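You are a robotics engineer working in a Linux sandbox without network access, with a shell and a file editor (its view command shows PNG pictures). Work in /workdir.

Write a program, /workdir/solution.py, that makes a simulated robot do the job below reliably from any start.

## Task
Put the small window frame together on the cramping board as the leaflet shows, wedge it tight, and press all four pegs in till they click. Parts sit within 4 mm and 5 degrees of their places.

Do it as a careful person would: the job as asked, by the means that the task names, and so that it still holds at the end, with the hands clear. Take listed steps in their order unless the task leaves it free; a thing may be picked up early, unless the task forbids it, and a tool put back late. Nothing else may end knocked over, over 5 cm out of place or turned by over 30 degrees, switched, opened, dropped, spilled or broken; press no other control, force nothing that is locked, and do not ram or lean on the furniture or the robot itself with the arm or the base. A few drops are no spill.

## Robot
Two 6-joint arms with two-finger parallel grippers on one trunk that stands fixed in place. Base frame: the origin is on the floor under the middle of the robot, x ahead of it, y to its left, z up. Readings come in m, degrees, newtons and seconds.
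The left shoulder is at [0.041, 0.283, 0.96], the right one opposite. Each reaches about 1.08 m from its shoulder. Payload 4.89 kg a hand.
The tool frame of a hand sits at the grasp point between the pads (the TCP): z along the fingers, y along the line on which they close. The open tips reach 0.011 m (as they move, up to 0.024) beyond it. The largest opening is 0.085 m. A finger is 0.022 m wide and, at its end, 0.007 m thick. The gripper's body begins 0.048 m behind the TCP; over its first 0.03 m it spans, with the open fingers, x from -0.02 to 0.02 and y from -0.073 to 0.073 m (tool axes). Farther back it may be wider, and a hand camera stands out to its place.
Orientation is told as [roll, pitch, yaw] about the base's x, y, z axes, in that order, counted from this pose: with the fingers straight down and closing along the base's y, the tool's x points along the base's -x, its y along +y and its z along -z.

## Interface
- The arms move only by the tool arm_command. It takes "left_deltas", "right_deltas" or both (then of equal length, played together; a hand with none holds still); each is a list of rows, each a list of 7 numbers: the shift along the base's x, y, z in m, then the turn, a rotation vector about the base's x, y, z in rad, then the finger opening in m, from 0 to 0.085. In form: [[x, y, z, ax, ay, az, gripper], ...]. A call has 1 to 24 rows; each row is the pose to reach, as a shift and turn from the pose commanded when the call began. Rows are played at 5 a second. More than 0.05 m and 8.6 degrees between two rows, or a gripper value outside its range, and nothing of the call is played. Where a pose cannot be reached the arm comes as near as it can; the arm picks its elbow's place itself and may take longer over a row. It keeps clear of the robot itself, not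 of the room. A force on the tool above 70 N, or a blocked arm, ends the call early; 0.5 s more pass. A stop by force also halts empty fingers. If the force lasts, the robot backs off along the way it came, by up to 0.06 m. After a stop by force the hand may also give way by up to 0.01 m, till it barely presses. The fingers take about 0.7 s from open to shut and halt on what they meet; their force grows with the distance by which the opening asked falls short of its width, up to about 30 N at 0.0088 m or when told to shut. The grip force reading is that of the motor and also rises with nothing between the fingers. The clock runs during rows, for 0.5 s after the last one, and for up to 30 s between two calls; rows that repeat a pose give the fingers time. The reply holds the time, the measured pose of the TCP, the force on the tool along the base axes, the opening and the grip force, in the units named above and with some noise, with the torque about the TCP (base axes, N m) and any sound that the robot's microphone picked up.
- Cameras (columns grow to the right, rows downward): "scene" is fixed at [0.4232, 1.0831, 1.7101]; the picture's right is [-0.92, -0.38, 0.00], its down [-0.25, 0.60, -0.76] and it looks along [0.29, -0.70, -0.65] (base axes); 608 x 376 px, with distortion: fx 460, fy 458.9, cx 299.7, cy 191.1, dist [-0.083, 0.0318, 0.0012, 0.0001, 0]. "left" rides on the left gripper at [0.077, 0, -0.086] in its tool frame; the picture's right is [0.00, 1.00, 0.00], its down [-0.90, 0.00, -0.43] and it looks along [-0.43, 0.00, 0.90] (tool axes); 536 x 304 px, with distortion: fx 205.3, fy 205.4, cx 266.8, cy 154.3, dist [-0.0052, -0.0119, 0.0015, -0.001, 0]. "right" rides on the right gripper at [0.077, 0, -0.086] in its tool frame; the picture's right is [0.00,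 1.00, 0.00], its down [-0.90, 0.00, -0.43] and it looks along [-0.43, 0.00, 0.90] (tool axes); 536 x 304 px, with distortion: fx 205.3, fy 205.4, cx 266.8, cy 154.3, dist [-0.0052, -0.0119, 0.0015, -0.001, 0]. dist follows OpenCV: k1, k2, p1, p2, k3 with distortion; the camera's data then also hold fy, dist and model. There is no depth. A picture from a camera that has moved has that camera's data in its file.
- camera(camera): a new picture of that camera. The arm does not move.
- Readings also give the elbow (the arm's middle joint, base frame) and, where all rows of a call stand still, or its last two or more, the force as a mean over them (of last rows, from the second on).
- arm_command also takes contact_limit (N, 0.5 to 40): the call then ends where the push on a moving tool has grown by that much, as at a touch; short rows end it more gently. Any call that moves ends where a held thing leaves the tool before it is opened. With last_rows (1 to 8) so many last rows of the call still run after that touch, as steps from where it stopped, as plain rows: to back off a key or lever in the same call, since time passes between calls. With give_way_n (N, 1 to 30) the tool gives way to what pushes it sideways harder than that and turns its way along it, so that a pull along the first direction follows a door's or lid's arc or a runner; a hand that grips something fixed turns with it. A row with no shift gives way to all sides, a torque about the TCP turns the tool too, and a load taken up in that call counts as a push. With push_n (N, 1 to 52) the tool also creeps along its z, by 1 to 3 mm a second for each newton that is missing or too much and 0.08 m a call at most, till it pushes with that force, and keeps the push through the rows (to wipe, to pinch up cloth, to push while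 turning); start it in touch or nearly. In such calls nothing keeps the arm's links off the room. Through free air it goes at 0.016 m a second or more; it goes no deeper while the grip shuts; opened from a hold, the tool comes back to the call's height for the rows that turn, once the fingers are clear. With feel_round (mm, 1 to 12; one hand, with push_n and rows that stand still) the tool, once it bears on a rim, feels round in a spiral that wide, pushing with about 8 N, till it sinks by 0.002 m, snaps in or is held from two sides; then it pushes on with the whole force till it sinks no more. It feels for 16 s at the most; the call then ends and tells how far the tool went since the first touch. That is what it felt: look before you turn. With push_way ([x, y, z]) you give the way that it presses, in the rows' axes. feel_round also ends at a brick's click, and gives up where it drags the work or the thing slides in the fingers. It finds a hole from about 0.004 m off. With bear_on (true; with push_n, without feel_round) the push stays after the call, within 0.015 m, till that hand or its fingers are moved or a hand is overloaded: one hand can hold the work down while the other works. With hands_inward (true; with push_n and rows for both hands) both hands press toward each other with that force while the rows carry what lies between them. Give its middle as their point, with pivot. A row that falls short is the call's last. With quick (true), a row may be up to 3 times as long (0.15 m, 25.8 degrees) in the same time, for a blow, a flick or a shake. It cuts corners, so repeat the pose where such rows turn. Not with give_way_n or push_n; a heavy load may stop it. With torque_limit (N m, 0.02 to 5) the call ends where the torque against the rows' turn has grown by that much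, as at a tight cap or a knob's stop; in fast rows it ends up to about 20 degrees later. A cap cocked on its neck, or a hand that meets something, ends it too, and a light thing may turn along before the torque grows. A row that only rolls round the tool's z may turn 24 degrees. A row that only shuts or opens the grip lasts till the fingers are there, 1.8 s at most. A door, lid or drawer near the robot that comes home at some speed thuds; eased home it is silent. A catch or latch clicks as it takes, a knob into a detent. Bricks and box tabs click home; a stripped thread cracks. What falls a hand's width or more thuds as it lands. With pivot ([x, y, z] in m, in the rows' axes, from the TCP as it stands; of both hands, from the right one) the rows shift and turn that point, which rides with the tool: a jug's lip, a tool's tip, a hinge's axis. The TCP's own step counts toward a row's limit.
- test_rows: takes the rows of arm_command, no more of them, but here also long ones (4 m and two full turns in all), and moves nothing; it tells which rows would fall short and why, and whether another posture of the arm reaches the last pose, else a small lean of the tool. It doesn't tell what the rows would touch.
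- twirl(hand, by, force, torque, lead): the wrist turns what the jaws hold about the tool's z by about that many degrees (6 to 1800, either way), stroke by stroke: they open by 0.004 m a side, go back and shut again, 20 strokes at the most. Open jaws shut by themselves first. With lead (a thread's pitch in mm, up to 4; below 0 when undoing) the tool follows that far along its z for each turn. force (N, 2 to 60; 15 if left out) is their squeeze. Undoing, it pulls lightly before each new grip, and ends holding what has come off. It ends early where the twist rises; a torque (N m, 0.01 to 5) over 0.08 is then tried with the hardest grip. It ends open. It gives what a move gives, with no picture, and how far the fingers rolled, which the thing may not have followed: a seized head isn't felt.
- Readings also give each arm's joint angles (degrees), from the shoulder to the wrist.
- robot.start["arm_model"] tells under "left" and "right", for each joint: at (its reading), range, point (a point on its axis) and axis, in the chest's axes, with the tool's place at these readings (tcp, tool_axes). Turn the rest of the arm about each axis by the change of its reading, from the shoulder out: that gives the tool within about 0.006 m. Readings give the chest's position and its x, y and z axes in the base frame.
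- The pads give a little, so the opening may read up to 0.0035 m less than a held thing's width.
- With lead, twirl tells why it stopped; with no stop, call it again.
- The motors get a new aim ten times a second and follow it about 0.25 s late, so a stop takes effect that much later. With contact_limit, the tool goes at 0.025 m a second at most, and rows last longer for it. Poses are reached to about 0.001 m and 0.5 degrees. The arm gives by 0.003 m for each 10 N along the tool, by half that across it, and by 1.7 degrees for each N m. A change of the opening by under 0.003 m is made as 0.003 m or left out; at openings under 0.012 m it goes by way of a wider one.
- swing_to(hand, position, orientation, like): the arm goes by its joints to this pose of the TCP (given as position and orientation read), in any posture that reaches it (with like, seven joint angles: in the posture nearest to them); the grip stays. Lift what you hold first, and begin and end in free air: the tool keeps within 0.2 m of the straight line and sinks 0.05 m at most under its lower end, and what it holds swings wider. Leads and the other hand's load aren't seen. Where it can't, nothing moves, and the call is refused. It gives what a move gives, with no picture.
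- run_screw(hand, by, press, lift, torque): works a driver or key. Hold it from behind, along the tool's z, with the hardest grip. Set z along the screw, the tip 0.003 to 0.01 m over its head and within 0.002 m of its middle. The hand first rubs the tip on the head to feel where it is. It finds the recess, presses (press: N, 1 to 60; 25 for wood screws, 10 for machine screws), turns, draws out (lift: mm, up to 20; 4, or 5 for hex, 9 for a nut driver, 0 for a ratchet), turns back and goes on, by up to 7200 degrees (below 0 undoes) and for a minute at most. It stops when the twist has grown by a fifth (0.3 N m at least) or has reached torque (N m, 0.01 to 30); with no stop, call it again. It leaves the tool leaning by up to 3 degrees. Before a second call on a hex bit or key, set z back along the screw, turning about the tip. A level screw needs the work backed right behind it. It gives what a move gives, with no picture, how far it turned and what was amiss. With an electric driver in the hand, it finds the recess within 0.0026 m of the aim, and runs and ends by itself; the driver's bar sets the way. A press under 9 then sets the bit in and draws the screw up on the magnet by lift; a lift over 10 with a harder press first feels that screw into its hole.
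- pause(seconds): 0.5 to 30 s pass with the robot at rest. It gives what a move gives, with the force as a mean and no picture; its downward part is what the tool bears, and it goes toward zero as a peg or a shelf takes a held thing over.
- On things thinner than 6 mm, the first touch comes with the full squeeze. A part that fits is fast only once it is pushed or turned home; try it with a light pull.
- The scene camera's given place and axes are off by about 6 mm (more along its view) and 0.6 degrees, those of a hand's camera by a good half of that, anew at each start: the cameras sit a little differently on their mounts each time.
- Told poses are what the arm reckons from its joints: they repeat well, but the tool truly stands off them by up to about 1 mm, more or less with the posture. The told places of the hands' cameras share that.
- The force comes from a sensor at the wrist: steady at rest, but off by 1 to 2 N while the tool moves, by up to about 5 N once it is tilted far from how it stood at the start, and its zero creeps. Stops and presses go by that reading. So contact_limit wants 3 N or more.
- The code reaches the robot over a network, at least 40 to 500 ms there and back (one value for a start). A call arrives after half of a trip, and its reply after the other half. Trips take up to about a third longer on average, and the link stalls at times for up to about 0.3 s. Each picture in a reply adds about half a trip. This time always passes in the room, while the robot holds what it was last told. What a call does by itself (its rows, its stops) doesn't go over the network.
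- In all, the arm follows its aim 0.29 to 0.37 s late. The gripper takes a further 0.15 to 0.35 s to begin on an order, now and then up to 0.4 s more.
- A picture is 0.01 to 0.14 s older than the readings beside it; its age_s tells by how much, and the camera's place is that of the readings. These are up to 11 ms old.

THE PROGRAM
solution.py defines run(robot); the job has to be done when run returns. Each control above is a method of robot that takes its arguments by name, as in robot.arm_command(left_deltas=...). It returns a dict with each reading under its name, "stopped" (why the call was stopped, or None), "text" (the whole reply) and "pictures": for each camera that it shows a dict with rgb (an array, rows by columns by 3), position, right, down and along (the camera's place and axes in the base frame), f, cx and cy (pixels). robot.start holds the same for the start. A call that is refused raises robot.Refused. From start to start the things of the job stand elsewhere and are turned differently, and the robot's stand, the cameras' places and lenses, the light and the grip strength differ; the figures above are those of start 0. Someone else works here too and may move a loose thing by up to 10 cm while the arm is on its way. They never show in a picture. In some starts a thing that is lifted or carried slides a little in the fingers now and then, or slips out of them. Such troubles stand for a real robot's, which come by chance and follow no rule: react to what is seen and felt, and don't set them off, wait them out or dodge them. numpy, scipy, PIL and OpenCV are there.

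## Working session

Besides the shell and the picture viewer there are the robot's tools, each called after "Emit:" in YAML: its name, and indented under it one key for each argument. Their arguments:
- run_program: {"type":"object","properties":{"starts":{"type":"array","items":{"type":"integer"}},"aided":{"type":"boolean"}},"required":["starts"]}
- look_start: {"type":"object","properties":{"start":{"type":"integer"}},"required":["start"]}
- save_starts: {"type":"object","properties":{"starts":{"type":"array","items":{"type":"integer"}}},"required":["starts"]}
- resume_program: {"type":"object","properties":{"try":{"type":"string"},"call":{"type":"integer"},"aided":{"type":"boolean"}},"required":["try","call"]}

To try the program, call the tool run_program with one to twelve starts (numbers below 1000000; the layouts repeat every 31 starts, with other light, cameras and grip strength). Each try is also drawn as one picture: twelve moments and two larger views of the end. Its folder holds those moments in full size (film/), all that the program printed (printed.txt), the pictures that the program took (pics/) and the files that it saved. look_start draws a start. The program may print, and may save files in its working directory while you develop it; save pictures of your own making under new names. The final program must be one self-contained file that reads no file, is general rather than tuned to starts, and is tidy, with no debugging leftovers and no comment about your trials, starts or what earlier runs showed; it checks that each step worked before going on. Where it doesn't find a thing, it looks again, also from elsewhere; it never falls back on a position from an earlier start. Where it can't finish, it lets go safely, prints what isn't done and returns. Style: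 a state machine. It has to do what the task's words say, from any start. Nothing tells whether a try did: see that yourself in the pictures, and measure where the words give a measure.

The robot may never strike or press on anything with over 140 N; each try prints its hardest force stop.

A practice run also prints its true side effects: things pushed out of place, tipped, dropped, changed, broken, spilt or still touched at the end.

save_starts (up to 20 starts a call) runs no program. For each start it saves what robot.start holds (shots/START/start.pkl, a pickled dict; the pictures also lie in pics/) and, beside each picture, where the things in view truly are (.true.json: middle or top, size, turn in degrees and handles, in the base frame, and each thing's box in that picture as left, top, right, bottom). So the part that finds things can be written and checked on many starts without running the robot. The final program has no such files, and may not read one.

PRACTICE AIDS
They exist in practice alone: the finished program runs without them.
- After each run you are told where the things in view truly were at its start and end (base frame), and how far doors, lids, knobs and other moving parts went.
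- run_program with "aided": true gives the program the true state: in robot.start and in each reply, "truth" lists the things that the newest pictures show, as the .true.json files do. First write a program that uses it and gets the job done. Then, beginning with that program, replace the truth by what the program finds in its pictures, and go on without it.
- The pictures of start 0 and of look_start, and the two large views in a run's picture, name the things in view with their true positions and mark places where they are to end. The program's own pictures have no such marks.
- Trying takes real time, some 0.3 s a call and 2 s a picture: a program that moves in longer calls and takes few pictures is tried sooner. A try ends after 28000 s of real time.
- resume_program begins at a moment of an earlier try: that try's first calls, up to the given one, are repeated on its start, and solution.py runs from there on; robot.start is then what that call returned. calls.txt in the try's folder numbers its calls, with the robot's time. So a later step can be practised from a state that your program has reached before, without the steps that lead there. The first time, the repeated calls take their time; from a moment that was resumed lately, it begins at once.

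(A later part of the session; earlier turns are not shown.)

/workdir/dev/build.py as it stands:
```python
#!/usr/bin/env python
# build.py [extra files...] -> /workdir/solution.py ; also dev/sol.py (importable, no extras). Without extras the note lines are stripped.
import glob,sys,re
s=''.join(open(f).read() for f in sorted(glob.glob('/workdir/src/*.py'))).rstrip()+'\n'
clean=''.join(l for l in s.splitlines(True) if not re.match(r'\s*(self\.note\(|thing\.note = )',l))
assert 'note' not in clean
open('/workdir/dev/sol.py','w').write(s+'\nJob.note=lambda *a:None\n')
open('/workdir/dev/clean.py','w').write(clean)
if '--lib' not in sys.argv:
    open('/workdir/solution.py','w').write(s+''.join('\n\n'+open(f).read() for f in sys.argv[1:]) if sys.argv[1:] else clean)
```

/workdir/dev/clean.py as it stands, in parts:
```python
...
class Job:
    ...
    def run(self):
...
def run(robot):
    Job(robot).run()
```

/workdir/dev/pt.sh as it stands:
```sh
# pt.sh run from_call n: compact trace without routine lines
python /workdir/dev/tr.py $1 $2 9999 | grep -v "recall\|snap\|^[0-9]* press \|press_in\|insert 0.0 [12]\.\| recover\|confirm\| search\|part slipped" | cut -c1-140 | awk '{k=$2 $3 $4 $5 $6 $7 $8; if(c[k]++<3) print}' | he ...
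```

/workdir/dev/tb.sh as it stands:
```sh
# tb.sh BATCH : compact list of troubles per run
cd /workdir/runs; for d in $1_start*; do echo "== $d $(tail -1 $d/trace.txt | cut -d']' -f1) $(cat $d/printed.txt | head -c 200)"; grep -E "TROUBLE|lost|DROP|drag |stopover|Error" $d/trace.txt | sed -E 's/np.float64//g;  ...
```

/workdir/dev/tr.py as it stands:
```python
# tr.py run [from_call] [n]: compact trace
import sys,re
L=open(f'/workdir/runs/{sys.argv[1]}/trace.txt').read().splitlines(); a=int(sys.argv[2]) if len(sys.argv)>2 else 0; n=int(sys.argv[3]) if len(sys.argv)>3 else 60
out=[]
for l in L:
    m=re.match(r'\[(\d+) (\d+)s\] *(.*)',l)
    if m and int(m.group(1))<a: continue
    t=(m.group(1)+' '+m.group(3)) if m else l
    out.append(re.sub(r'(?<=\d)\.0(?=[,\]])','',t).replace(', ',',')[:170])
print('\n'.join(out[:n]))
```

Emit:
resume_program:
  try: "026_start75"
  call: 245

```text
start 75: the program ran to its end; ended at 1008 s after 202 calls; force stops 0; side effects: none; picture: runs/028_start75/film.png
truly, at the start (base frame, m): frame stile middle [0.862, 0.13, 0.755], turned 176.0 degrees; frame rail middle [0.793, -0.424, 0.755], turned 0.0 degrees; cramp wedge middle [0.76, 0.298, 0.752], turned -130.0 degrees; frame stile middle [0.826, 0.196, 0.755], turned -179.0 degrees; frame rail middle [0.759, -0.565, 0.755], turned 7.0 degrees; cramp wedge middle [1.039, 0.263, 0.752], turned -68.0 degrees; round dog middle [0.919, -0.599, 0.77], turned -90.0 degrees; round dog middle [1.073, -0.418, 0.77], turned -117.0 degrees; frame peg middle [0.937, -0.337, 0.773], turned 0.0 degrees; frame peg middle [0.936, -0.381, 0.773], turned 0.0 degrees; frame peg middle [0.936, -0.425, 0.773], turned 0.0 degrees; frame peg middle [0.936, -0.469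, 0.773], turned 0.0 degrees; peg block middle [0.96, -0.403, 0.752], turned -90.0 degrees
truly, at the end (base frame, m): frame stile middle [0.958, -0.13, 0.777], turned 90.0 degrees; frame rail middle [0.883, -0.034, 0.777], turned 0.0 degrees; cramp wedge middle [0.778, -0.043, 0.774], turned -95.0 degrees; frame stile middle [0.808, -0.129, 0.777], turned -90.0 degrees; frame rail middle [0.883, -0.224, 0.777], turned 0.0 degrees; cramp wedge middle [0.778, -0.213, 0.774], turned -95.0 degrees; round dog middle [0.755, -0.045, 0.772], turned -53.0 degrees; round dog middle [0.755, -0.215, 0.772], turned -125.0 degrees; frame peg middle [0.813, -0.224, 0.791], turned 11.0 degrees; baluster middle [0.788, 0.58, 0.829], turned -90.0 degrees
The frame is together, wedged and pegged.
```

```bash
cd /workdir && sh dev/pt.sh 028_start75 0 14
```

```text
0 slide_in left rail [-1.1,1.3,-0] 1.4 pic 0
7 grip 43.9 0.97 0.16 [1.5,0.7,-0]
8 drive True [-5.2,0.6,-0.2] [-0.9,-0.7,-0.6]
13 bring right wedge pic 3
13 drag right wedge [261,477.9,-22] 26.9 pic 3
15 drag left [1.049,0.246,0.798,-15,30,0] [0.989,0.246,0.79,-15,30,0]
25 bring right wedge pic 5
27 plan left stopover 2.3 [0.982,0.258,0.771,-67.751,20,0] [0.759,0.141,0.771,0.008,20,-0]
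32 grip 23.5 0.93 0.52 [-0.2,0.1,0]
32 put_down right wedge pic 7
35 steady 1.03 1.03 [0,0,0] [0,0,0]
37 down 0.3
42 bring right wedge pic 9
45 plan right transfer 0.3 [0.763,0.141,0.77,0.456,5,-0] [0.755,-0.292,0.792,-107.967,5,0]
```

```bash
cd /workdir && python dev/build.py dev/x_log.py
```

```text
(no output)
```

Emit:
run_program:
  starts: [96,97,98,99,100,101,102,103,104,105,106,107]

```text
start 96: the program ran to its end; ended at 968 s after 421 calls; force stops 0; side effects: none; picture: runs/029_start96/film.png
truly, at the start (base frame, m): frame stile middle [0.816, 0.197, 0.755], turned 4.0 degrees; frame rail middle [0.729, -0.28, 0.755], turned 6.0 degrees; cramp wedge middle [0.793, 0.467, 0.752], turned 8.0 degrees; frame stile middle [0.808, 0.276, 0.755], turned 177.0 degrees; frame rail middle [0.74, -0.444, 0.755], turned 78.0 degrees; cramp wedge middle [0.871, 0.383, 0.752], turned 2.0 degrees; round dog middle [0.84, -0.353, 0.77], turned 9.0 degrees; round dog middle [0.894, -0.47, 0.77], turned -143.0 degrees; frame peg middle [1.013, -0.267, 0.773], turned -30.0 degrees; frame peg middle [0.991, -0.306, 0.773], turned -30.0 degrees; frame peg middle [0.969, -0.344, 0.773], turned -30.0 degrees; frame peg middle [0.947, -0.382, 0.773], turned -30.0 degrees; peg block middle [1.0, -0.337, 0.752], turned -120.0 degrees
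truly, at the end (base frame, m): frame stile middle [0.758, -0.03, 0.777], turned -90.0 degrees; frame rail middle [0.833, 0.065, 0.777], turned 0.0 degrees; cramp wedge middle [0.728, -0.113, 0.774], turned -95.0 degrees; frame stile middle [0.908, -0.03, 0.777], turned 90.0 degrees; frame rail middle [0.833, -0.125, 0.777], turned -180.0 degrees; cramp wedge middle [0.728, 0.058, 0.774], turned -95.0 degrees; round dog middle [0.705, -0.115, 0.772], turned 24.0 degrees; round dog middle [0.705, 0.055, 0.772], turned -95.0 degrees; frame peg middle [0.903, 0.065, 0.791], turned -2.0 degrees; frame peg middle [0.763, -0.125, 0.791], turned -11.0 degrees; frame peg middle [0.763, 0.065, 0.791], turned -9.0 degrees; frame peg middle [0.903, -0.125, 0.791], turned -23.0 degrees; baluster middle [0.738, 0.68, 0.829], turned -90.0 degrees; planer plug middle [0.433, -0.66, 0.62], turned -90.0 degrees
The frame is together, wedged and pegged.

start 97: the program ran to its end; ended at 959 s after 428 calls; force stops 0; side effects: none; picture: runs/029_start97/film.png
truly, at the start (base frame, m): frame stile middle [0.77, 0.301, 0.755], turned 19.0 degrees; frame rail middle [0.717, -0.231, 0.755], turned -13.0 degrees; cramp wedge middle [0.794, 0.443, 0.752], turned -2.0 degrees; frame stile middle [0.787, 0.58, 0.755], turned -4.0 degrees; frame rail middle [0.769, -0.404, 0.755], turned -104.0 degrees; cramp wedge middle [1.091, 0.359, 0.752], turned 125.0 degrees; round dog middle [0.978, -0.093, 0.77], turned -96.0 degrees; round dog middle [1.056, -0.347, 0.77], turned -132.0 degrees; frame peg middle [0.879, -0.212, 0.773], turned -3.0 degrees; frame peg middle [0.877, -0.256, 0.773], turned -3.0 degrees; frame peg middle [0.875, -0.3, 0.773], turned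 -3.0 degrees; frame peg middle [0.873, -0.344, 0.773], turned -3.0 degrees; peg block middle [0.9, -0.279, 0.752], turned -93.0 degrees
truly, at the end (base frame, m): frame stile middle [0.908, 0.02, 0.777], turned 90.0 degrees; frame rail middle [0.833, 0.115, 0.777], turned 0.0 degrees; cramp wedge middle [0.728, 0.108, 0.774], turned -95.0 degrees; frame stile middle [0.758, 0.02, 0.777], turned -90.0 degrees; frame rail middle [0.833, -0.075, 0.777], turned 180.0 degrees; cramp wedge middle [0.728, -0.063, 0.774], turned -95.0 degrees; round dog middle [0.705, 0.105, 0.772], turned -78.0 degrees; round dog middle [0.705, -0.065, 0.772], turned -106.0 degrees; frame peg middle [0.763, -0.075, 0.791], turned 2.0 degrees; frame peg middle [0.903, -0.075, 0.791], turned 5.0 degrees; frame peg middle [0.903, 0.115, 0.791], turned 15.0 degrees; power switch middle [0.394, -0.67, 0.875], turned to 90.0 degrees (shut 0.0, open 90.0); planer plug middle [0.433, -0.61, 0.62], turned -90.0 degrees
truly, parts that move: power switch turns from 0 (shut) to 90 (open) degrees: 90 at the start, 90 to 90 on the way, 90 at the end
The frame is together, wedged and pegged.

start 98: the program ran to its end; ended at 998 s after 477 calls; force stops 0; side effects: none; picture: runs/029_start98/film.png
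truly, at the start (base frame, m): frame stile middle [0.814, 0.151, 0.755], turned 175.0 degrees; frame rail middle [0.764, -0.298, 0.755], turned 10.0 degrees; cramp wedge middle [0.749, 0.367, 0.752], turned -29.0 degrees; frame stile middle [0.796, 0.235, 0.755], turned -179.0 degrees; frame rail middle [0.783, -0.435, 0.755], turned -7.0 degrees; cramp wedge middle [0.887, 0.332, 0.752], turned 81.0 degrees; round dog middle [0.834, -0.517, 0.77], turned -60.0 degrees; round dog middle [0.979, -0.181, 0.77], turned -100.0 degrees; frame peg middle [0.966, -0.331, 0.773], turned -8.0 degrees; frame peg middle [0.96, -0.375, 0.773], turned -8.0 degrees; frame peg middle [0.954, -0.419, 0.773], turned -8.0 degrees; frame peg middle [0.947, -0.462, 0.773], turned -8.0 degrees
truly, at the end (base frame, m): frame stile middle [0.758, -0.081, 0.777], turned -90.0 degrees; frame rail middle [0.833, -0.175, 0.777], turned 0.0 degrees; cramp wedge middle [0.728, 0.007, 0.774], turned -94.0 degrees; frame stile middle [0.908, -0.08, 0.777], turned 90.0 degrees; frame rail middle [0.833, 0.015, 0.777], turned 0.0 degrees; cramp wedge middle [0.728, -0.162, 0.774], turned -95.0 degrees; round dog middle [0.705, -0.165, 0.772], turned -172.0 degrees; round dog middle [0.705, 0.005, 0.772], turned -91.0 degrees; frame peg middle [0.763, -0.176, 0.791], turned -2.0 degrees; frame peg middle [0.763, 0.014, 0.791], turned 18.0 degrees; frame peg middle [0.903, -0.175, 0.791], turned 20.0 degrees; frame peg middle [0.903, 0.015, 0.791], turned 37.0 degrees
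truly, parts that move: power switch turns from 0 (shut) to 90 (open) degrees: 90 at the start, 90 to 90 on the way, 90 at the end
The frame is together, wedged and pegged.

start 99: the program ran to its end; ended at 1185 s after 586 calls; force stops 0; side effects: none; picture: runs/029_start99/film.png
truly, at the start (base frame, m): frame stile middle [0.844, 0.207, 0.755], turned -4.0 degrees; frame rail middle [0.735, -0.304, 0.755], turned -26.0 degrees; cramp wedge middle [0.811, 0.356, 0.752], turned -156.0 degrees; frame stile middle [0.827, 0.278, 0.755], turned 179.0 degrees; frame rail middle [0.743, -0.482, 0.755], turned 62.0 degrees; cramp wedge middle [1.001, 0.345, 0.752], turned 171.0 degrees; round dog middle [0.952, -0.506, 0.77], turned 31.0 degrees; round dog middle [1.079, -0.392, 0.77], turned 65.0 degrees; frame peg middle [0.881, -0.271, 0.773], turned 6.0 degrees; frame peg middle [0.886, -0.314, 0.773], turned 6.0 degrees; frame peg middle [0.891, -0.358, 0.773], turned 6.0 degrees; frame peg middle [0.895, -0.402, 0.773], turned 6.0 degrees; peg block middle [0.912, -0.333, 0.752], turned -84.0 degrees
truly, at the end (base frame, m): frame stile middle [0.758, -0.031, 0.777], turned -90.0 degrees; frame rail middle [0.833, 0.065, 0.777], turned 0.0 degrees; cramp wedge middle [0.728, 0.058, 0.774], turned -95.0 degrees; frame stile middle [0.908, -0.03, 0.777], turned 90.0 degrees; frame rail middle [0.833, -0.125, 0.777], turned 0.0 degrees; cramp wedge middle [0.728, -0.113, 0.774], turned -95.0 degrees; round dog middle [0.705, 0.055, 0.772], turned 65.0 degrees; round dog middle [0.705, -0.115, 0.772], turned 98.0 degrees; frame peg middle [0.763, 0.064, 0.791], turned 34.0 degrees; frame peg middle [0.903, -0.125, 0.791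], turned 24.0 degrees; frame peg middle [0.903, 0.065, 0.791], turned 44.0 degrees; frame peg middle [0.763, -0.126, 0.791], turned 29.0 degrees; baluster middle [0.738, 0.68, 0.829], turned -90.0 degrees; planer plug middle [0.433, -0.66, 0.62], turned -90.0 degrees
truly, parts that move: power switch turns from 0 (shut) to 90 (open) degrees: 90 at the start, 90 to 90 on the way, 90 at the end
The frame is together, wedged and pegged.

start 100: the program ran to its end; ended at 910 s after 459 calls; force stops 0; side effects: none; picture: runs/029_start100/film.png
truly, at the start (base frame, m): frame stile middle [0.943, 0.212, 0.755], turned -95.0 degrees; frame rail middle [0.764, -0.353, 0.755], turned -13.0 degrees; cramp wedge middle [0.72, 0.221, 0.752], turned -84.0 degrees; frame stile middle [0.862, 0.236, 0.755], turned 90.0 degrees; frame rail middle [0.783, -0.51, 0.755], turned -112.0 degrees; cramp wedge middle [0.727, 0.379, 0.752], turned 139.0 degrees; round dog middle [0.944, -0.325, 0.77], turned -117.0 degrees; round dog middle [1.134, -0.377, 0.77], turned 86.0 degrees; frame peg middle [0.91, -0.408, 0.773], turned -1.0 degrees; frame peg middle [0.91, -0.452, 0.773], turned -1.0 degrees; frame peg middle [0.909, -0.496, 0.773], turned -1.0 degrees; frame peg middle [0.909, -0.54, 0.773], turned -1.0 degrees; power switch middle [0.394, -0.82, 0.875], turned to 90.0 degrees (shut 0.0, open 90.0); planer plug middle [0.433, -0.76, 0.62], turned -90.0 degrees
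truly, at the end (base frame, m): frame stile middle [0.758, -0.13, 0.777], turned -90.0 degrees; frame rail middle [0.833, -0.225, 0.777], turned 0.0 degrees; cramp wedge middle [0.728, -0.043, 0.774], turned -95.0 degrees; frame stile middle [0.908, -0.13, 0.777], turned 90.0 degrees; frame rail middle [0.833, -0.035, 0.777], turned 180.0 degrees; cramp wedge middle [0.728, -0.212, 0.774], turned -95.0 degrees; round dog middle [0.705, -0.045, 0.772], turned -11.0 degrees; round dog middle [0.705, -0.215, 0.772], turned 90.0 degrees; frame peg middle [0.903, -0.035, 0.791], turned 27.0 degrees; frame peg middle [0.763, -0.225, 0.791], turned 16.0 degrees; frame peg middle [0.763, -0.035, 0.791], turned 31.0 degrees; frame peg middle [0.903, -0.225, 0.791], turned 17.0 degrees; baluster middle [0.738, 0.58, 0.829], turned -90.0 degrees; drilled block middle [0.738, 0.58, 0.752], turned -90.0 degrees
truly, parts that move: power switch turns from 0 (shut) to 90 (open) degrees: 90 at the start, 90 to 90 on the way, 90 at the end
The frame is together, wedged and pegged.

start 101: the program ran to its end; ended at 784 s after 409 calls; force stops 0; side effects: none; picture: runs/029_start101/film.png
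truly, at the start (base frame, m): frame stile middle [0.784, 0.259, 0.755], turned -170.0 degrees; frame rail middle [0.701, -0.212, 0.755], turned 14.0 degrees; cramp wedge middle [0.694, 0.472, 0.752], turned -27.0 degrees; frame stile middle [0.876, 0.367, 0.755], turned 178.0 degrees; frame rail middle [0.697, -0.37, 0.755], turned 72.0 degrees; cramp wedge middle [0.846, 0.498, 0.752], turned 130.0 degrees; round dog middle [1.006, -0.298, 0.77], turned -84.0 degrees; round dog middle [1.051, -0.411, 0.77], turned -38.0 degrees; frame peg middle [0.842, -0.223, 0.773], turned 14.0 degrees; frame peg middle [0.853, -0.266, 0.773], turned 14.0 degrees; frame peg middle [0.864, -0.308, 0.773], turned 14.0 degrees; frame peg middle [0.875, -0.351, 0.773], turned 14.0 degrees; peg block middle [0.882, -0.281, 0.752], turned -76.0 degrees
truly, at the end (base frame, m): frame stile middle [0.758, 0.02, 0.777], turned -90.0 degrees; frame rail middle [0.833, 0.115, 0.777], turned 0.0 degrees; cramp wedge middle [0.728, 0.107, 0.774], turned -95.0 degrees; frame stile middle [0.908, 0.02, 0.777], turned 90.0 degrees; frame rail middle [0.833, -0.074, 0.777], turned 0.0 degrees; cramp wedge middle [0.728, -0.062, 0.774], turned -95.0 degrees; round dog middle [0.705, 0.105, 0.772], turned -71.0 degrees; round dog middle [0.705, -0.065, 0.772], turned -13.0 degrees; frame peg middle [0.903, 0.115, 0.791], turned 45.0 degrees; frame peg middle [0.903, -0.075, 0.791], turned 25.0 degrees; frame peg middle [0.763, -0.075, 0.791], turned 26.0 degrees; frame peg middle [0.763, 0.115, 0.791], turned 39.0 degrees; power switch middle [0.394, -0.67, 0.875], turned to 90.0 degrees (shut 0.0, open 90.0); planer plug middle [0.433, -0.61, 0.62], turned -90.0 degrees
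truly, parts that move: power switch turns from 0 (shut) to 90 (open) degrees: 90 at the start, 90 to 90 on the way, 90 at the end
The frame is together, wedged and pegged.

start 102: the program ran to its end; ended at 894 s after 437 calls; force stops 0; side effects: none; picture: runs/029_start102/film.png
truly, at the start (base frame, m): frame stile middle [0.872, 0.278, 0.755], turned -179.0 degrees; frame rail middle [0.72, -0.152, 0.755], turned 8.0 degrees; cramp wedge middle [0.716, 0.584, 0.752], turned -178.0 degrees; frame stile middle [0.887, 0.439, 0.755], turned 172.0 degrees; frame rail middle [0.74, -0.283, 0.755], turned -132.0 degrees; cramp wedge middle [0.951, 0.59, 0.752], turned -30.0 degrees; round dog middle [0.984, -0.231, 0.77], turned -119.0 degrees; round dog middle [0.793, -0.417, 0.77], turned -158.0 degrees; frame peg middle [0.889, -0.174, 0.773], turned 0.0 degrees; frame peg middle [0.889, -0.218, 0.773], turned 0.0 degrees; frame peg middle [0.889, -0.262, 0.773], turned 0.0 degrees; frame peg middle [0.889, -0.306, 0.773], turned 0.0 degrees; power switch middle [0.394, -0.62, 0.875], turned to 90.0 degrees (shut 0.0, open 90.0); planer plug middle [0.433, -0.56, 0.62], turned -90.0 degrees
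truly, at the end (base frame, m): frame stile middle [0.758, 0.07, 0.777], turned -90.0 degrees; frame rail middle [0.833, -0.024, 0.777], turned 0.0 degrees; cramp wedge middle [0.728, 0.159, 0.774], turned -95.0 degrees; frame stile middle [0.908, 0.07, 0.777], turned 90.0 degrees; frame rail middle [0.833, 0.166, 0.777], turned 180.0 degrees; cramp wedge middle [0.728, -0.012, 0.774], turned -95.0 degrees; round dog middle [0.705, -0.015, 0.772], turned -95.0 degrees; round dog middle [0.705, 0.155, 0.772], turned -25.0 degrees; frame peg middle [0.903, 0.165, 0.791], turned 22.0 degrees; frame peg middle [0.763, 0.165, 0.791], turned 30.0 degrees; frame peg middle [0.763, -0.025, 0.791], turned 19.0 degrees; frame peg middle [0.903, -0.025, 0.791], turned 29.0 degrees; power switch middle [0.394, -0.62, 0.875], turned to 90.0 degrees (shut 0.0, open 90.0); planer plug middle [0.433, -0.56, 0.62], turned -90.0 degrees
truly, parts that move: power switch turns from 0 (shut) to 90 (open) degrees: 90 at the start, 90 to 90 on the way, 90 at the end
The frame is together, wedged and pegged.

start 103: the program ran to its end; ended at 953 s after 413 calls; force stops 0; side effects: none; picture: runs/029_start103/film.png
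truly, at the start (base frame, m): frame stile middle [0.763, 0.218, 0.755], turned -17.0 degrees; frame rail middle [0.733, -0.285, 0.755], turned -4.0 degrees; cramp wedge middle [0.702, 0.433, 0.752], turned 30.0 degrees; frame stile middle [0.914, 0.338, 0.755], turned -3.0 degrees; frame rail middle [0.758, -0.42, 0.755], turned -150.0 degrees; cramp wedge middle [0.966, 0.456, 0.752], turned -37.0 degrees; round dog middle [0.826, -0.223, 0.77], turned -64.0 degrees; round dog middle [1.095, -0.352, 0.77], turned 12.0 degrees; frame peg middle [0.893, -0.311, 0.773], turned 6.0 degrees; frame peg middle [0.898, -0.355, 0.773], turned 6.0 degrees; frame peg middle [0.903, -0.399, 0.773], turned 6.0 degrees; frame peg middle [0.907, -0.442, 0.773], turned 6.0 degrees; power switch middle [0.394, -0.72, 0.875], turned to 90.0 degrees (shut 0.0, open 90.0); planer plug middle [0.433, -0.66, 0.62], turned -90.0 degrees
truly, at the end (base frame, m): frame stile middle [0.758, -0.029, 0.777], turned -90.0 degrees; frame rail middle [0.833, 0.065, 0.777], turned 0.0 degrees; cramp wedge middle [0.728, 0.058, 0.774], turned -95.0 degrees; frame stile middle [0.908, -0.03, 0.777], turned 90.0 degrees; frame rail middle [0.833, -0.124, 0.777], turned 180.0 degrees; cramp wedge middle [0.728, -0.112, 0.774], turned -95.0 degrees; round dog middle [0.705, 0.055, 0.772], turned -42.0 degrees; round dog middle [0.705, -0.115, 0.772], turned 22.0 degrees; frame peg middle [0.903, -0.125, 0.791], turned 23.0 degrees; frame peg middle [0.763, -0.124, 0.791], turned 24.0 degrees; frame peg middle [0.763, 0.066, 0.791], turned 37.0 degrees; frame peg middle [0.903, 0.065, 0.791], turned 43.0 degrees; baluster middle [0.738, 0.68, 0.829], turned -90.0 degrees; planer plug middle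 [0.433, -0.66, 0.62], turned -90.0 degrees
truly, parts that move: power switch turns from 0 (shut) to 90 (open) degrees: 90 at the start, 90 to 90 on the way, 90 at the end
The frame is together, wedged and pegged.

start 104: the program ran to its end; ended at 1017 s after 487 calls; force stops 0; side effects: none; picture: runs/029_start104/film.png
truly, at the start (base frame, m): frame stile middle [0.783, 0.302, 0.755], turned -167.0 degrees; frame rail middle [0.726, -0.173, 0.755], turned -16.0 degrees; cramp wedge middle [0.753, 0.606, 0.752], turned -143.0 degrees; frame stile middle [0.885, 0.453, 0.755], turned 3.0 degrees; frame rail middle [0.715, -0.286, 0.755], turned -12.0 degrees; cramp wedge middle [0.882, 0.558, 0.752], turned -43.0 degrees; round dog middle [0.972, -0.057, 0.77], turned 83.0 degrees; round dog middle [0.95, -0.36, 0.77], turned 70.0 degrees; frame peg middle [0.917, -0.144, 0.773], turned -5.0 degrees; frame peg middle [0.913, -0.188, 0.773], turned -5.0 degrees; frame peg middle [0.91, -0.231, 0.773], turned -5.0 degrees; frame peg middle [0.906, -0.275, 0.773], turned -5.0 degrees; peg block middle [0.936, -0.211, 0.752], turned -95.0 degrees
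truly, at the end (base frame, m): frame stile middle [0.908, 0.07, 0.777], turned 90.0 degrees; frame rail middle [0.833, -0.024, 0.777], turned 0.0 degrees; cramp wedge middle [0.728, 0.158, 0.774], turned -95.0 degrees; frame stile middle [0.758, 0.071, 0.777], turned -90.0 degrees; frame rail middle [0.833, 0.165, 0.777], turned 0.0 degrees; cramp wedge middle [0.728, -0.013, 0.774], turned -95.0 degrees; round dog middle [0.705, -0.015, 0.772], turned 108.0 degrees; round dog middle [0.705, 0.155, 0.772], turned 98.0 degrees; frame peg middle [0.903, 0.165, 0.791], turned 16.0 degrees; frame peg middle [0.763, 0.166, 0.791], turned 20.0 degrees; frame peg middle [0.763, -0.024, 0.791], turned 9.0 degrees; power switch middle [0.394, -0.62, 0.875], turned to 90.0 degrees (shut 0.0, open 90.0); planer plug middle [0.433, -0.56, 0.62], turned -90.0 degrees
truly, parts that move: power switch turns from 0 (shut) to 90 (open) degrees: 90 at the start, 90 to 90 on the way, 90 at the end
The frame is together, wedged and pegged.

start 105: the program ran to its end; ended at 926 s after 451 calls; force stops 0; side effects: none; picture: runs/029_start105/film.png
truly, at the start (base frame, m): frame stile middle [0.847, 0.148, 0.755], turned 169.0 degrees; frame rail middle [0.75, -0.347, 0.755], turned -2.0 degrees; cramp wedge middle [0.658, 0.333, 0.752], turned -104.0 degrees; frame stile middle [0.781, 0.238, 0.755], turned -178.0 degrees; frame rail middle [0.776, -0.499, 0.755], turned 56.0 degrees; cramp wedge middle [0.768, 0.36, 0.752], turned -115.0 degrees; round dog middle [0.977, -0.297, 0.77], turned 82.0 degrees; round dog middle [1.002, -0.449, 0.77], turned -163.0 degrees; frame peg middle [0.884, -0.301, 0.773], turned 1.0 degrees; frame peg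 middle [0.885, -0.345, 0.773], turned 1.0 degrees; frame peg middle [0.886, -0.389, 0.773], turned 1.0 degrees; frame peg middle [0.887, -0.433, 0.773], turned 1.0 degrees; peg block middle [0.91, -0.367, 0.752], turned -89.0 degrees
truly, at the end (base frame, m): frame stile middle [0.908, -0.08, 0.777], turned 90.0 degrees; frame rail middle [0.833, 0.016, 0.777], turned -1.0 degrees; cramp wedge middle [0.728, -0.163, 0.774], turned -95.0 degrees; frame stile middle [0.758, -0.078, 0.777], turned -90.0 degrees; frame rail middle [0.833, -0.174, 0.777], turned -1.0 degrees; cramp wedge middle [0.728, 0.007, 0.774], turned -95.0 degrees; round dog middle [0.705, 0.005, 0.772], turned 110.0 degrees; round dog middle [0.705, -0.165, 0.772], turned -146.0 degrees; frame peg middle [0.903, -0.175, 0.791], turned 12.0 degrees; frame peg middle [0.763, 0.017, 0.791], turned 33.0 degrees; frame peg middle [0.903, 0.015, 0.791], turned 42.0 degrees; frame peg middle [0.762, -0.173, 0.791], turned 12.0 degrees; baluster middle [0.738, 0.63, 0.829], turned -90.0 degrees; drilled block middle [0.738, 0.63, 0.752], turned -90.0 degrees
truly, parts that move: power switch turns from 0 (shut) to 90 (open) degrees: 90 at the start, 90 to 90 on the way, 90 at the end
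The frame is together, wedged and pegged.

start 106: the program ran to its end; ended at 920 s after 442 calls; force stops 0; side effects: none; picture: runs/029_start106/film.png
truly, at the start (base frame, m): frame stile middle [0.862, 0.13, 0.755], turned 176.0 degrees; frame rail middle [0.793, -0.424, 0.755], turned 0.0 degrees; cramp wedge middle [0.76, 0.298, 0.752], turned -130.0 degrees; frame stile middle [0.826, 0.196, 0.755], turned -179.0 degrees; frame rail middle [0.759, -0.565, 0.755], turned 7.0 degrees; cramp wedge middle [1.039, 0.263, 0.752], turned -68.0 degrees; round dog middle [0.919, -0.599, 0.77], turned -90.0 degrees; round dog middle [1.073, -0.418, 0.77], turned -117.0 degrees; frame peg middle [0.937, -0.337, 0.773], turned 0.0 degrees; frame peg middle [0.936, -0.381, 0.773], turned 0.0 degrees; frame peg middle [0.936, -0.425, 0.773], turned 0.0 degrees; frame peg middle [0.936, -0.469, 0.773], turned 0.0 degrees
truly, at the end (base frame, m): frame stile middle [0.958, -0.13, 0.777], turned 90.0 degrees; frame rail middle [0.883, -0.035, 0.777], turned 0.0 degrees; cramp wedge middle [0.778, -0.043, 0.774], turned -95.0 degrees; frame stile middle [0.808, -0.13, 0.777], turned -90.0 degrees; frame rail middle [0.883, -0.225, 0.777], turned 0.0 degrees; cramp wedge middle [0.778, -0.213, 0.774], turned -95.0 degrees; round dog middle [0.755, -0.045, 0.772], turned -54.0 degrees; round dog middle [0.755, -0.215, 0.772], turned -107.0 degrees; frame peg middle [0.813, -0.035, 0.791], turned 28.0 degrees; frame peg middle [0.813, -0.225, 0.791], turned 14.0 degrees
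The frame is together, wedged and pegged.

start 107: the program ran to its end; ended at 1179 s after 493 calls; force stops 0; side effects: none; picture: runs/029_start107/film.png
truly, at the start (base frame, m): frame stile middle [0.883, 0.308, 0.755], turned -170.0 degrees; frame rail middle [0.748, -0.153, 0.755], turned -1.0 degrees; cramp wedge middle [0.728, 0.565, 0.752], turned 156.0 degrees; frame stile middle [0.874, 0.404, 0.755], turned -178.0 degrees; frame rail middle [0.777, -0.32, 0.755], turned -123.0 degrees; cramp wedge middle [0.89, 0.491, 0.752], turned 147.0 degrees; round dog middle [0.663, -0.347, 0.77], turned -29.0 degrees; round dog middle [1.092, -0.227, 0.77], turned 104.0 degrees; frame peg middle [0.886, -0.184, 0.773], turned -2.0 degrees; frame peg middle [0.885, -0.228, 0.773], turned -2.0 degrees; frame peg middle [0.883, -0.272, 0.773], turned -2.0 degrees; frame peg middle [0.881, -0.316, 0.773], turned -2.0 degrees
truly, at the end (base frame, m): frame stile middle [0.758, 0.07, 0.777], turned -90.0 degrees; frame rail middle [0.833, -0.026, 0.777], turned 0.0 degrees; cramp wedge middle [0.728, -0.012, 0.774], turned -95.0 degrees; frame stile middle [0.908, 0.069, 0.777], turned 90.0 degrees; frame rail middle [0.833, 0.164, 0.777], turned 180.0 degrees; cramp wedge middle [0.728, 0.157, 0.774], turned -95.0 degrees; round dog middle [0.705, -0.015, 0.772], turned -145.0 degrees; round dog middle [0.705, 0.155, 0.772], turned 134.0 degrees; frame peg middle [0.903, 0.164, 0.791], turned 26.0 degrees; frame peg middle [0.763, 0.165, 0.791], turned 21.0 degrees; frame peg middle [0.903, -0.026, 0.791], turned 34.0 degrees; power switch middle [0.394, -0.62, 0.875], turned to 90.0 degrees (shut 0.0, open 90.0); planer plug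 middle [0.433, -0.56, 0.62], turned -90.0 degrees
truly, parts that move: power switch turns from 0 (shut) to 90 (open) degrees: 90 at the start, 90 to 90 on the way, 90 at the end
The frame is together, wedged and pegged.
```

```bash
cd /workdir && sh dev/tb.sh 029 110 10
```

```text
== 029_start100 [459 910s The frame is together, wedged and pegged.
154 TROUBLE the stile slipped from the fingers
287 TROUBLE the wedge slipped from the fingers
== 029_start101 [409 784s The frame is together, wedged and pegged.
== 029_start102 [437 894s The frame is together, wedged and pegged.
43 TROUBLE the fingers came down on something
50 lost stile [0.887,0.437,0.755] (0.23,0.77) pic 20
== 029_start103 [413 952s The frame is together, wedged and pegged.
== 029_start104 [487 1016s The frame is together, wedged and pegged.
50 TROUBLE the stile came down on something
56 TROUBLE the stile came down on something
189 TROUBLE the stile slipped from the fingers
191 TROUBLE the arm met something
229 TROUBLE the dog slipped from the fingers
== 029_start105 [451 926s The frame is together, wedged and pegged.
254 TROUBLE the wedge slipped from the fingers
== 029_start106 [442 920s The frame is together, wedged and pegged.
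256 drag right wedge [261.2,476.5,-22.0] 26.7 pic 62
258 drag left [1.048,0.244,0.798,-15.0,30.0,0.0] [0.988,0.244,0.79,-15.0,30.0,0.0]
270 plan left stopover 2.3 [0.982,0.256,0.771,-67.961,20.0,0.0] [0.76,0.139,0.771,-0.192,20.0,0.0]
== 029_start107 [493 1179s The frame is together, wedged and pegged.
187 TROUBLE the dog slipped from the fingers
227 TROUBLE the dog slipped from the fingers
272 plan right stopover 5.7 [0.674,-0.426,0.764,-103.208,20.0,0.0] [0.701,-0.289,0.764,-45.193,-0.0,-0.0]
== 029_start96 [421 968s The frame is together, wedged and pegged.
== 029_start97 [428 958s The frame is together, wedged and pegged.
251 plan left stopover 7.3 [1.064,0.396,0.77,-54.976,45.0,0.0] [0.737,0.324,0.77,-135.082,45.0,0.0]
== 029_start98 [477 998s The frame is together, wedged and pegged.
44 TROUBLE the stile has been moved
53 lost stile [0.813,0.151,0.755] (0.27,0.73) pic 21
148 TROUBLE the rail slipped from the fingers
217 TROUBLE the dog slipped from the fingers
310 TROUBLE the wedge slipped from the fingers
== 029_start99 [586 1185s The frame is together, wedged and pegged.
79 lost stile [0.907,-0.03,0.777] (0.29,0.82) pic 24
157 TROUBLE the rail slipped from the fingers
```

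```bash
cd /workdir && python dev/tr.py 029_start104 37 22 | cut -c1-150; echo ...; python dev/tr.py 029_start104 180 12 | cut -c1-150; echo; python dev/tr.py 029_start99 72 10 | cut -c1-130; sh dev/pt.sh 029_start99 150 24
```

```text
37 found stile [0.886,0.453,0.755] [1,0.04,-0] 0.92 pic 16
37 found stile [0.784,0.301,0.755] [-0.97,-0.23,-0] 0.9 pic 16
37 found rail [0.726,-0.173,0.755] [-0.96,0.29,-0] 0.89 pic 16
37 found rail [0.715,-0.286,0.755] [-0.98,0.22,-0] 0.89 pic 16
37 found peg block [0.935,-0.212,0.752] [-0.08,-1,0] 0.93 pic 16
37 found peg [0.913,-0.188,0.773] [-0,0,1] 0.91 pic 16
37 found peg [0.91,-0.232,0.773] [-0,0,1] 0.91 pic 16
37 found peg [0.906,-0.275,0.773] [-0,0,1] 0.88 pic 16
37 found peg [0.917,-0.144,0.773] [-0,0,1] 0.87 pic 16
37 found wedge [0.883,0.557,0.752] [0.74,-0.68,0] 0.84 pic 16
37 found wedge [0.754,0.605,0.752] [-0.8,-0.6,-0] 0.75 pic 16
37 found dog [0.95,-0.36,0.77] [0,0,1] 1.02 pic 16
37 found dog [0.971,-0.058,0.77] [0,-0,1] 0.96 pic 16
37 bring far stile pic 17
40 plan left transfer 0.1 [0.784,0.301,0.77,12.913,0,-0] [0.802,0.051,0.792,-90.331,0,0]
45 grip 40.0 0.98 0.22 [0.8,-0.1,-0]
45 put_down far stile pic 19
48 steady 0.21 0.21 [0,0,0] [0,0,0]
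50 down 18.0
50 TROUBLE the stile came down on something
50 recover far stile pic 20
50 put_down far stile pic 20
...
181 plan left transfer 0.1 [0.886,0.453,0.77,2.262,0,0] [0.702,0.07,0.792,-90.113,0,0]
186 grip 40.0 1.0 0.23 [0.7,-0.2,-0]
186 put_down near stile pic 51
189 TROUBLE the stile slipped from the fingers
189 recover near stile pic 51
190 search near stile pic 51
191 ! [] stopped in row 1 (left hand): the held thing left the tool; the commanded pose is now the 
191 TROUBLE the arm met something
191 recover near stile pic 51
192 search near stile pic 51
199 recall stile [0.716,0.05,0.805] 0.0 False
199 found stile [0.723,0.071,0.777] [-0.01,-1,-0] 0.95 pic 53

75 drive False [-0.1,0.2,0.5] [0.3,-0.3,0.4]
79 lost stile [0.907,-0.03,0.777] (0.29,0.82) pic 24
79 search far stile pic 25
87 recall stile [0.904,-0.031,0.777] 0.0 False
87 found stile [0.812,-0.047,0.777] [-0.06,1,-0] 0.94 pic 27
93 confirm stile [0.812,-0.047,0.777] [(0.93,[0.813,-0.046,0.777],[-0.06,1,0]),(0.86,[0.813,-0.046,0.777],[-0.06,1,0])]
93 square_up far stile [-94.6,-16.2,-0] 3.6 pic 31
100 drive True [-9,0.5,0.1] [0,-0.1,0.6]
104 square_up far stile [0.1,-15.6,-0] 0.0 pic 33
111 drive True [0.7,-8.9,0.2] [1,-1.8,0.1]
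150 plan right transfer 0.1 [0.743,-0.483,0.774,62.43,0,-0] [0.778,-0.126,0.796,0.017,-0,0]
155 grip 44.1 0.91 0.44 [0.5,-0.4,0]
155 put_down right rail pic 44
157 ! [] stopped in row 8 (right hand): the held thing left the tool; the commanded pose is now the
157 TROUBLE the rail slipped from the fingers
165 found rail [0.742,-0.428,0.755] [0.59,0.81,-0] 0.97 pic 46
171 bring right rail pic 50
173 plan right transfer 0.1 [0.742,-0.428,0.774,53.996,0,-0] [0.778,-0.125,0.796,0.049,-0,0]
178 grip 44.1 0.95 0.44 [0.2,0.4,-0]
178 put_down right rail pic 52
181 steady 0.87 0.94 [-0.1,0.1,-3.4] [0,0.9,0.1]
183 down -0.6
188 slide_in right rail [-54.5,-0.4,-0] 0.1 pic 54
195 grip 44.1 0.93 0.44 [0.1,-0.3,-0]
198 drive True [-6,0.4,0] [-0.6,0.4,1]
203 bring near stile pic 57
206 plan left transfer 0.1 [0.844,0.205,0.77,-4.704,0,0] [0.701,-0.032,0.792,-90.144,-0,-0]
211 grip 39.9 0.98 0.25 [0.2,-1.7,0]
211 put_down near stile pic 59
215 steady 1.06 1.06 [0,0,0] [-0,0,0]
217 down 0.2
222 slide_in left rail [0.3,-1.8,-0] 0.4 pic 61
229 grip 44.1 0.96 0.41 [-0.1,-0.8,0]
230 drive True [-6.2,0.1,-0.2] [-0.2,0.3,0.9]
```

```bash
cd /workdir && wc -l src/*.py && sh dev/pt.sh 029_start99 220 30 | cut -c1-220
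```

```text
   126 src/10_geometry.py
   153 src/20_shapes.py
    58 src/30_hand.py
   264 src/40_vision.py
   343 src/50_scene.py
   125 src/60_arm.py
   319 src/70_plan.py
   535 src/80_job.py
  1923 total
222 slide_in left rail [0.3,-1.8,-0] 0.4 pic 61
229 grip 44.1 0.96 0.41 [-0.1,-0.8,0]
230 drive True [-6.2,0.1,-0.2] [-0.2,0.3,0.9]
235 slide_in near stile [-55.5,-2.7,0] 0.4 pic 64
242 grip 39.9 0.95 0.25 [-0.4,-0.6,0]
244 drive True [-32.6,-0.5,-0.9] [-3.5,0.1,0.8]
249 slide_in left rail [-0.9,-2.7,-0] 1.1 pic 67
256 grip 44.4 0.92 0.39 [0.1,-0.3,-0]
257 drive True [-6.3,-0.9,-0.4] [-0.3,-0.1,0.8]
262 slide_in left rail [-0.4,-2.2,-0] 0.9 pic 70
269 grip 44.1 0.9 0.35 [0.1,-0.9,-0]
270 drive True [-6.3,-1.1,-0] [-1.1,0.5,1.3]
275 slide_in left rail [0.1,-2.5,-0] 0.4 pic 73
282 grip 44.1 0.95 0.4 [-0.1,-1.7,0]
283 drive True [-6.7,-3,-0.4] [-0.9,-0.3,0.7]
288 square_up far stile [0.1,-4,-0] 0.0 pic 76
296 drive True [0.3,-8.7,-0.6] [0.5,-1.4,0.7]
300 slide_in left rail [-0,-4.1,0] 0.1 pic 78
307 grip 44.1 0.85 0.36 [0.4,0.2,-0]
308 drive True [-5.5,-0.1,0.1] [0.9,-0.2,1.4]
313 slide_in near stile [-26.8,-0,-0] 1.9 pic 81
320 grip 39.9 0.98 0.26 [0.1,0.3,-0]
323 drive True [-5.7,1.2,-0.2] [-0.8,0.4,0.8]
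328 bring left dog pic 84
330 plan right transfer 0.0 [0.95,-0.506,0.803,-7.125,5,0] [0.704,0.054,0.805,27.995,5,0]
334 insert left dog pic 85
346 bring right dog pic 87
348 plan right transfer 2.0 [1.069,-0.392,0.8,-5.404,35,0] [0.696,-0.118,0.802,14.75,35,0]
352 insert right dog pic 88
363 bring left wedge pic 90
```

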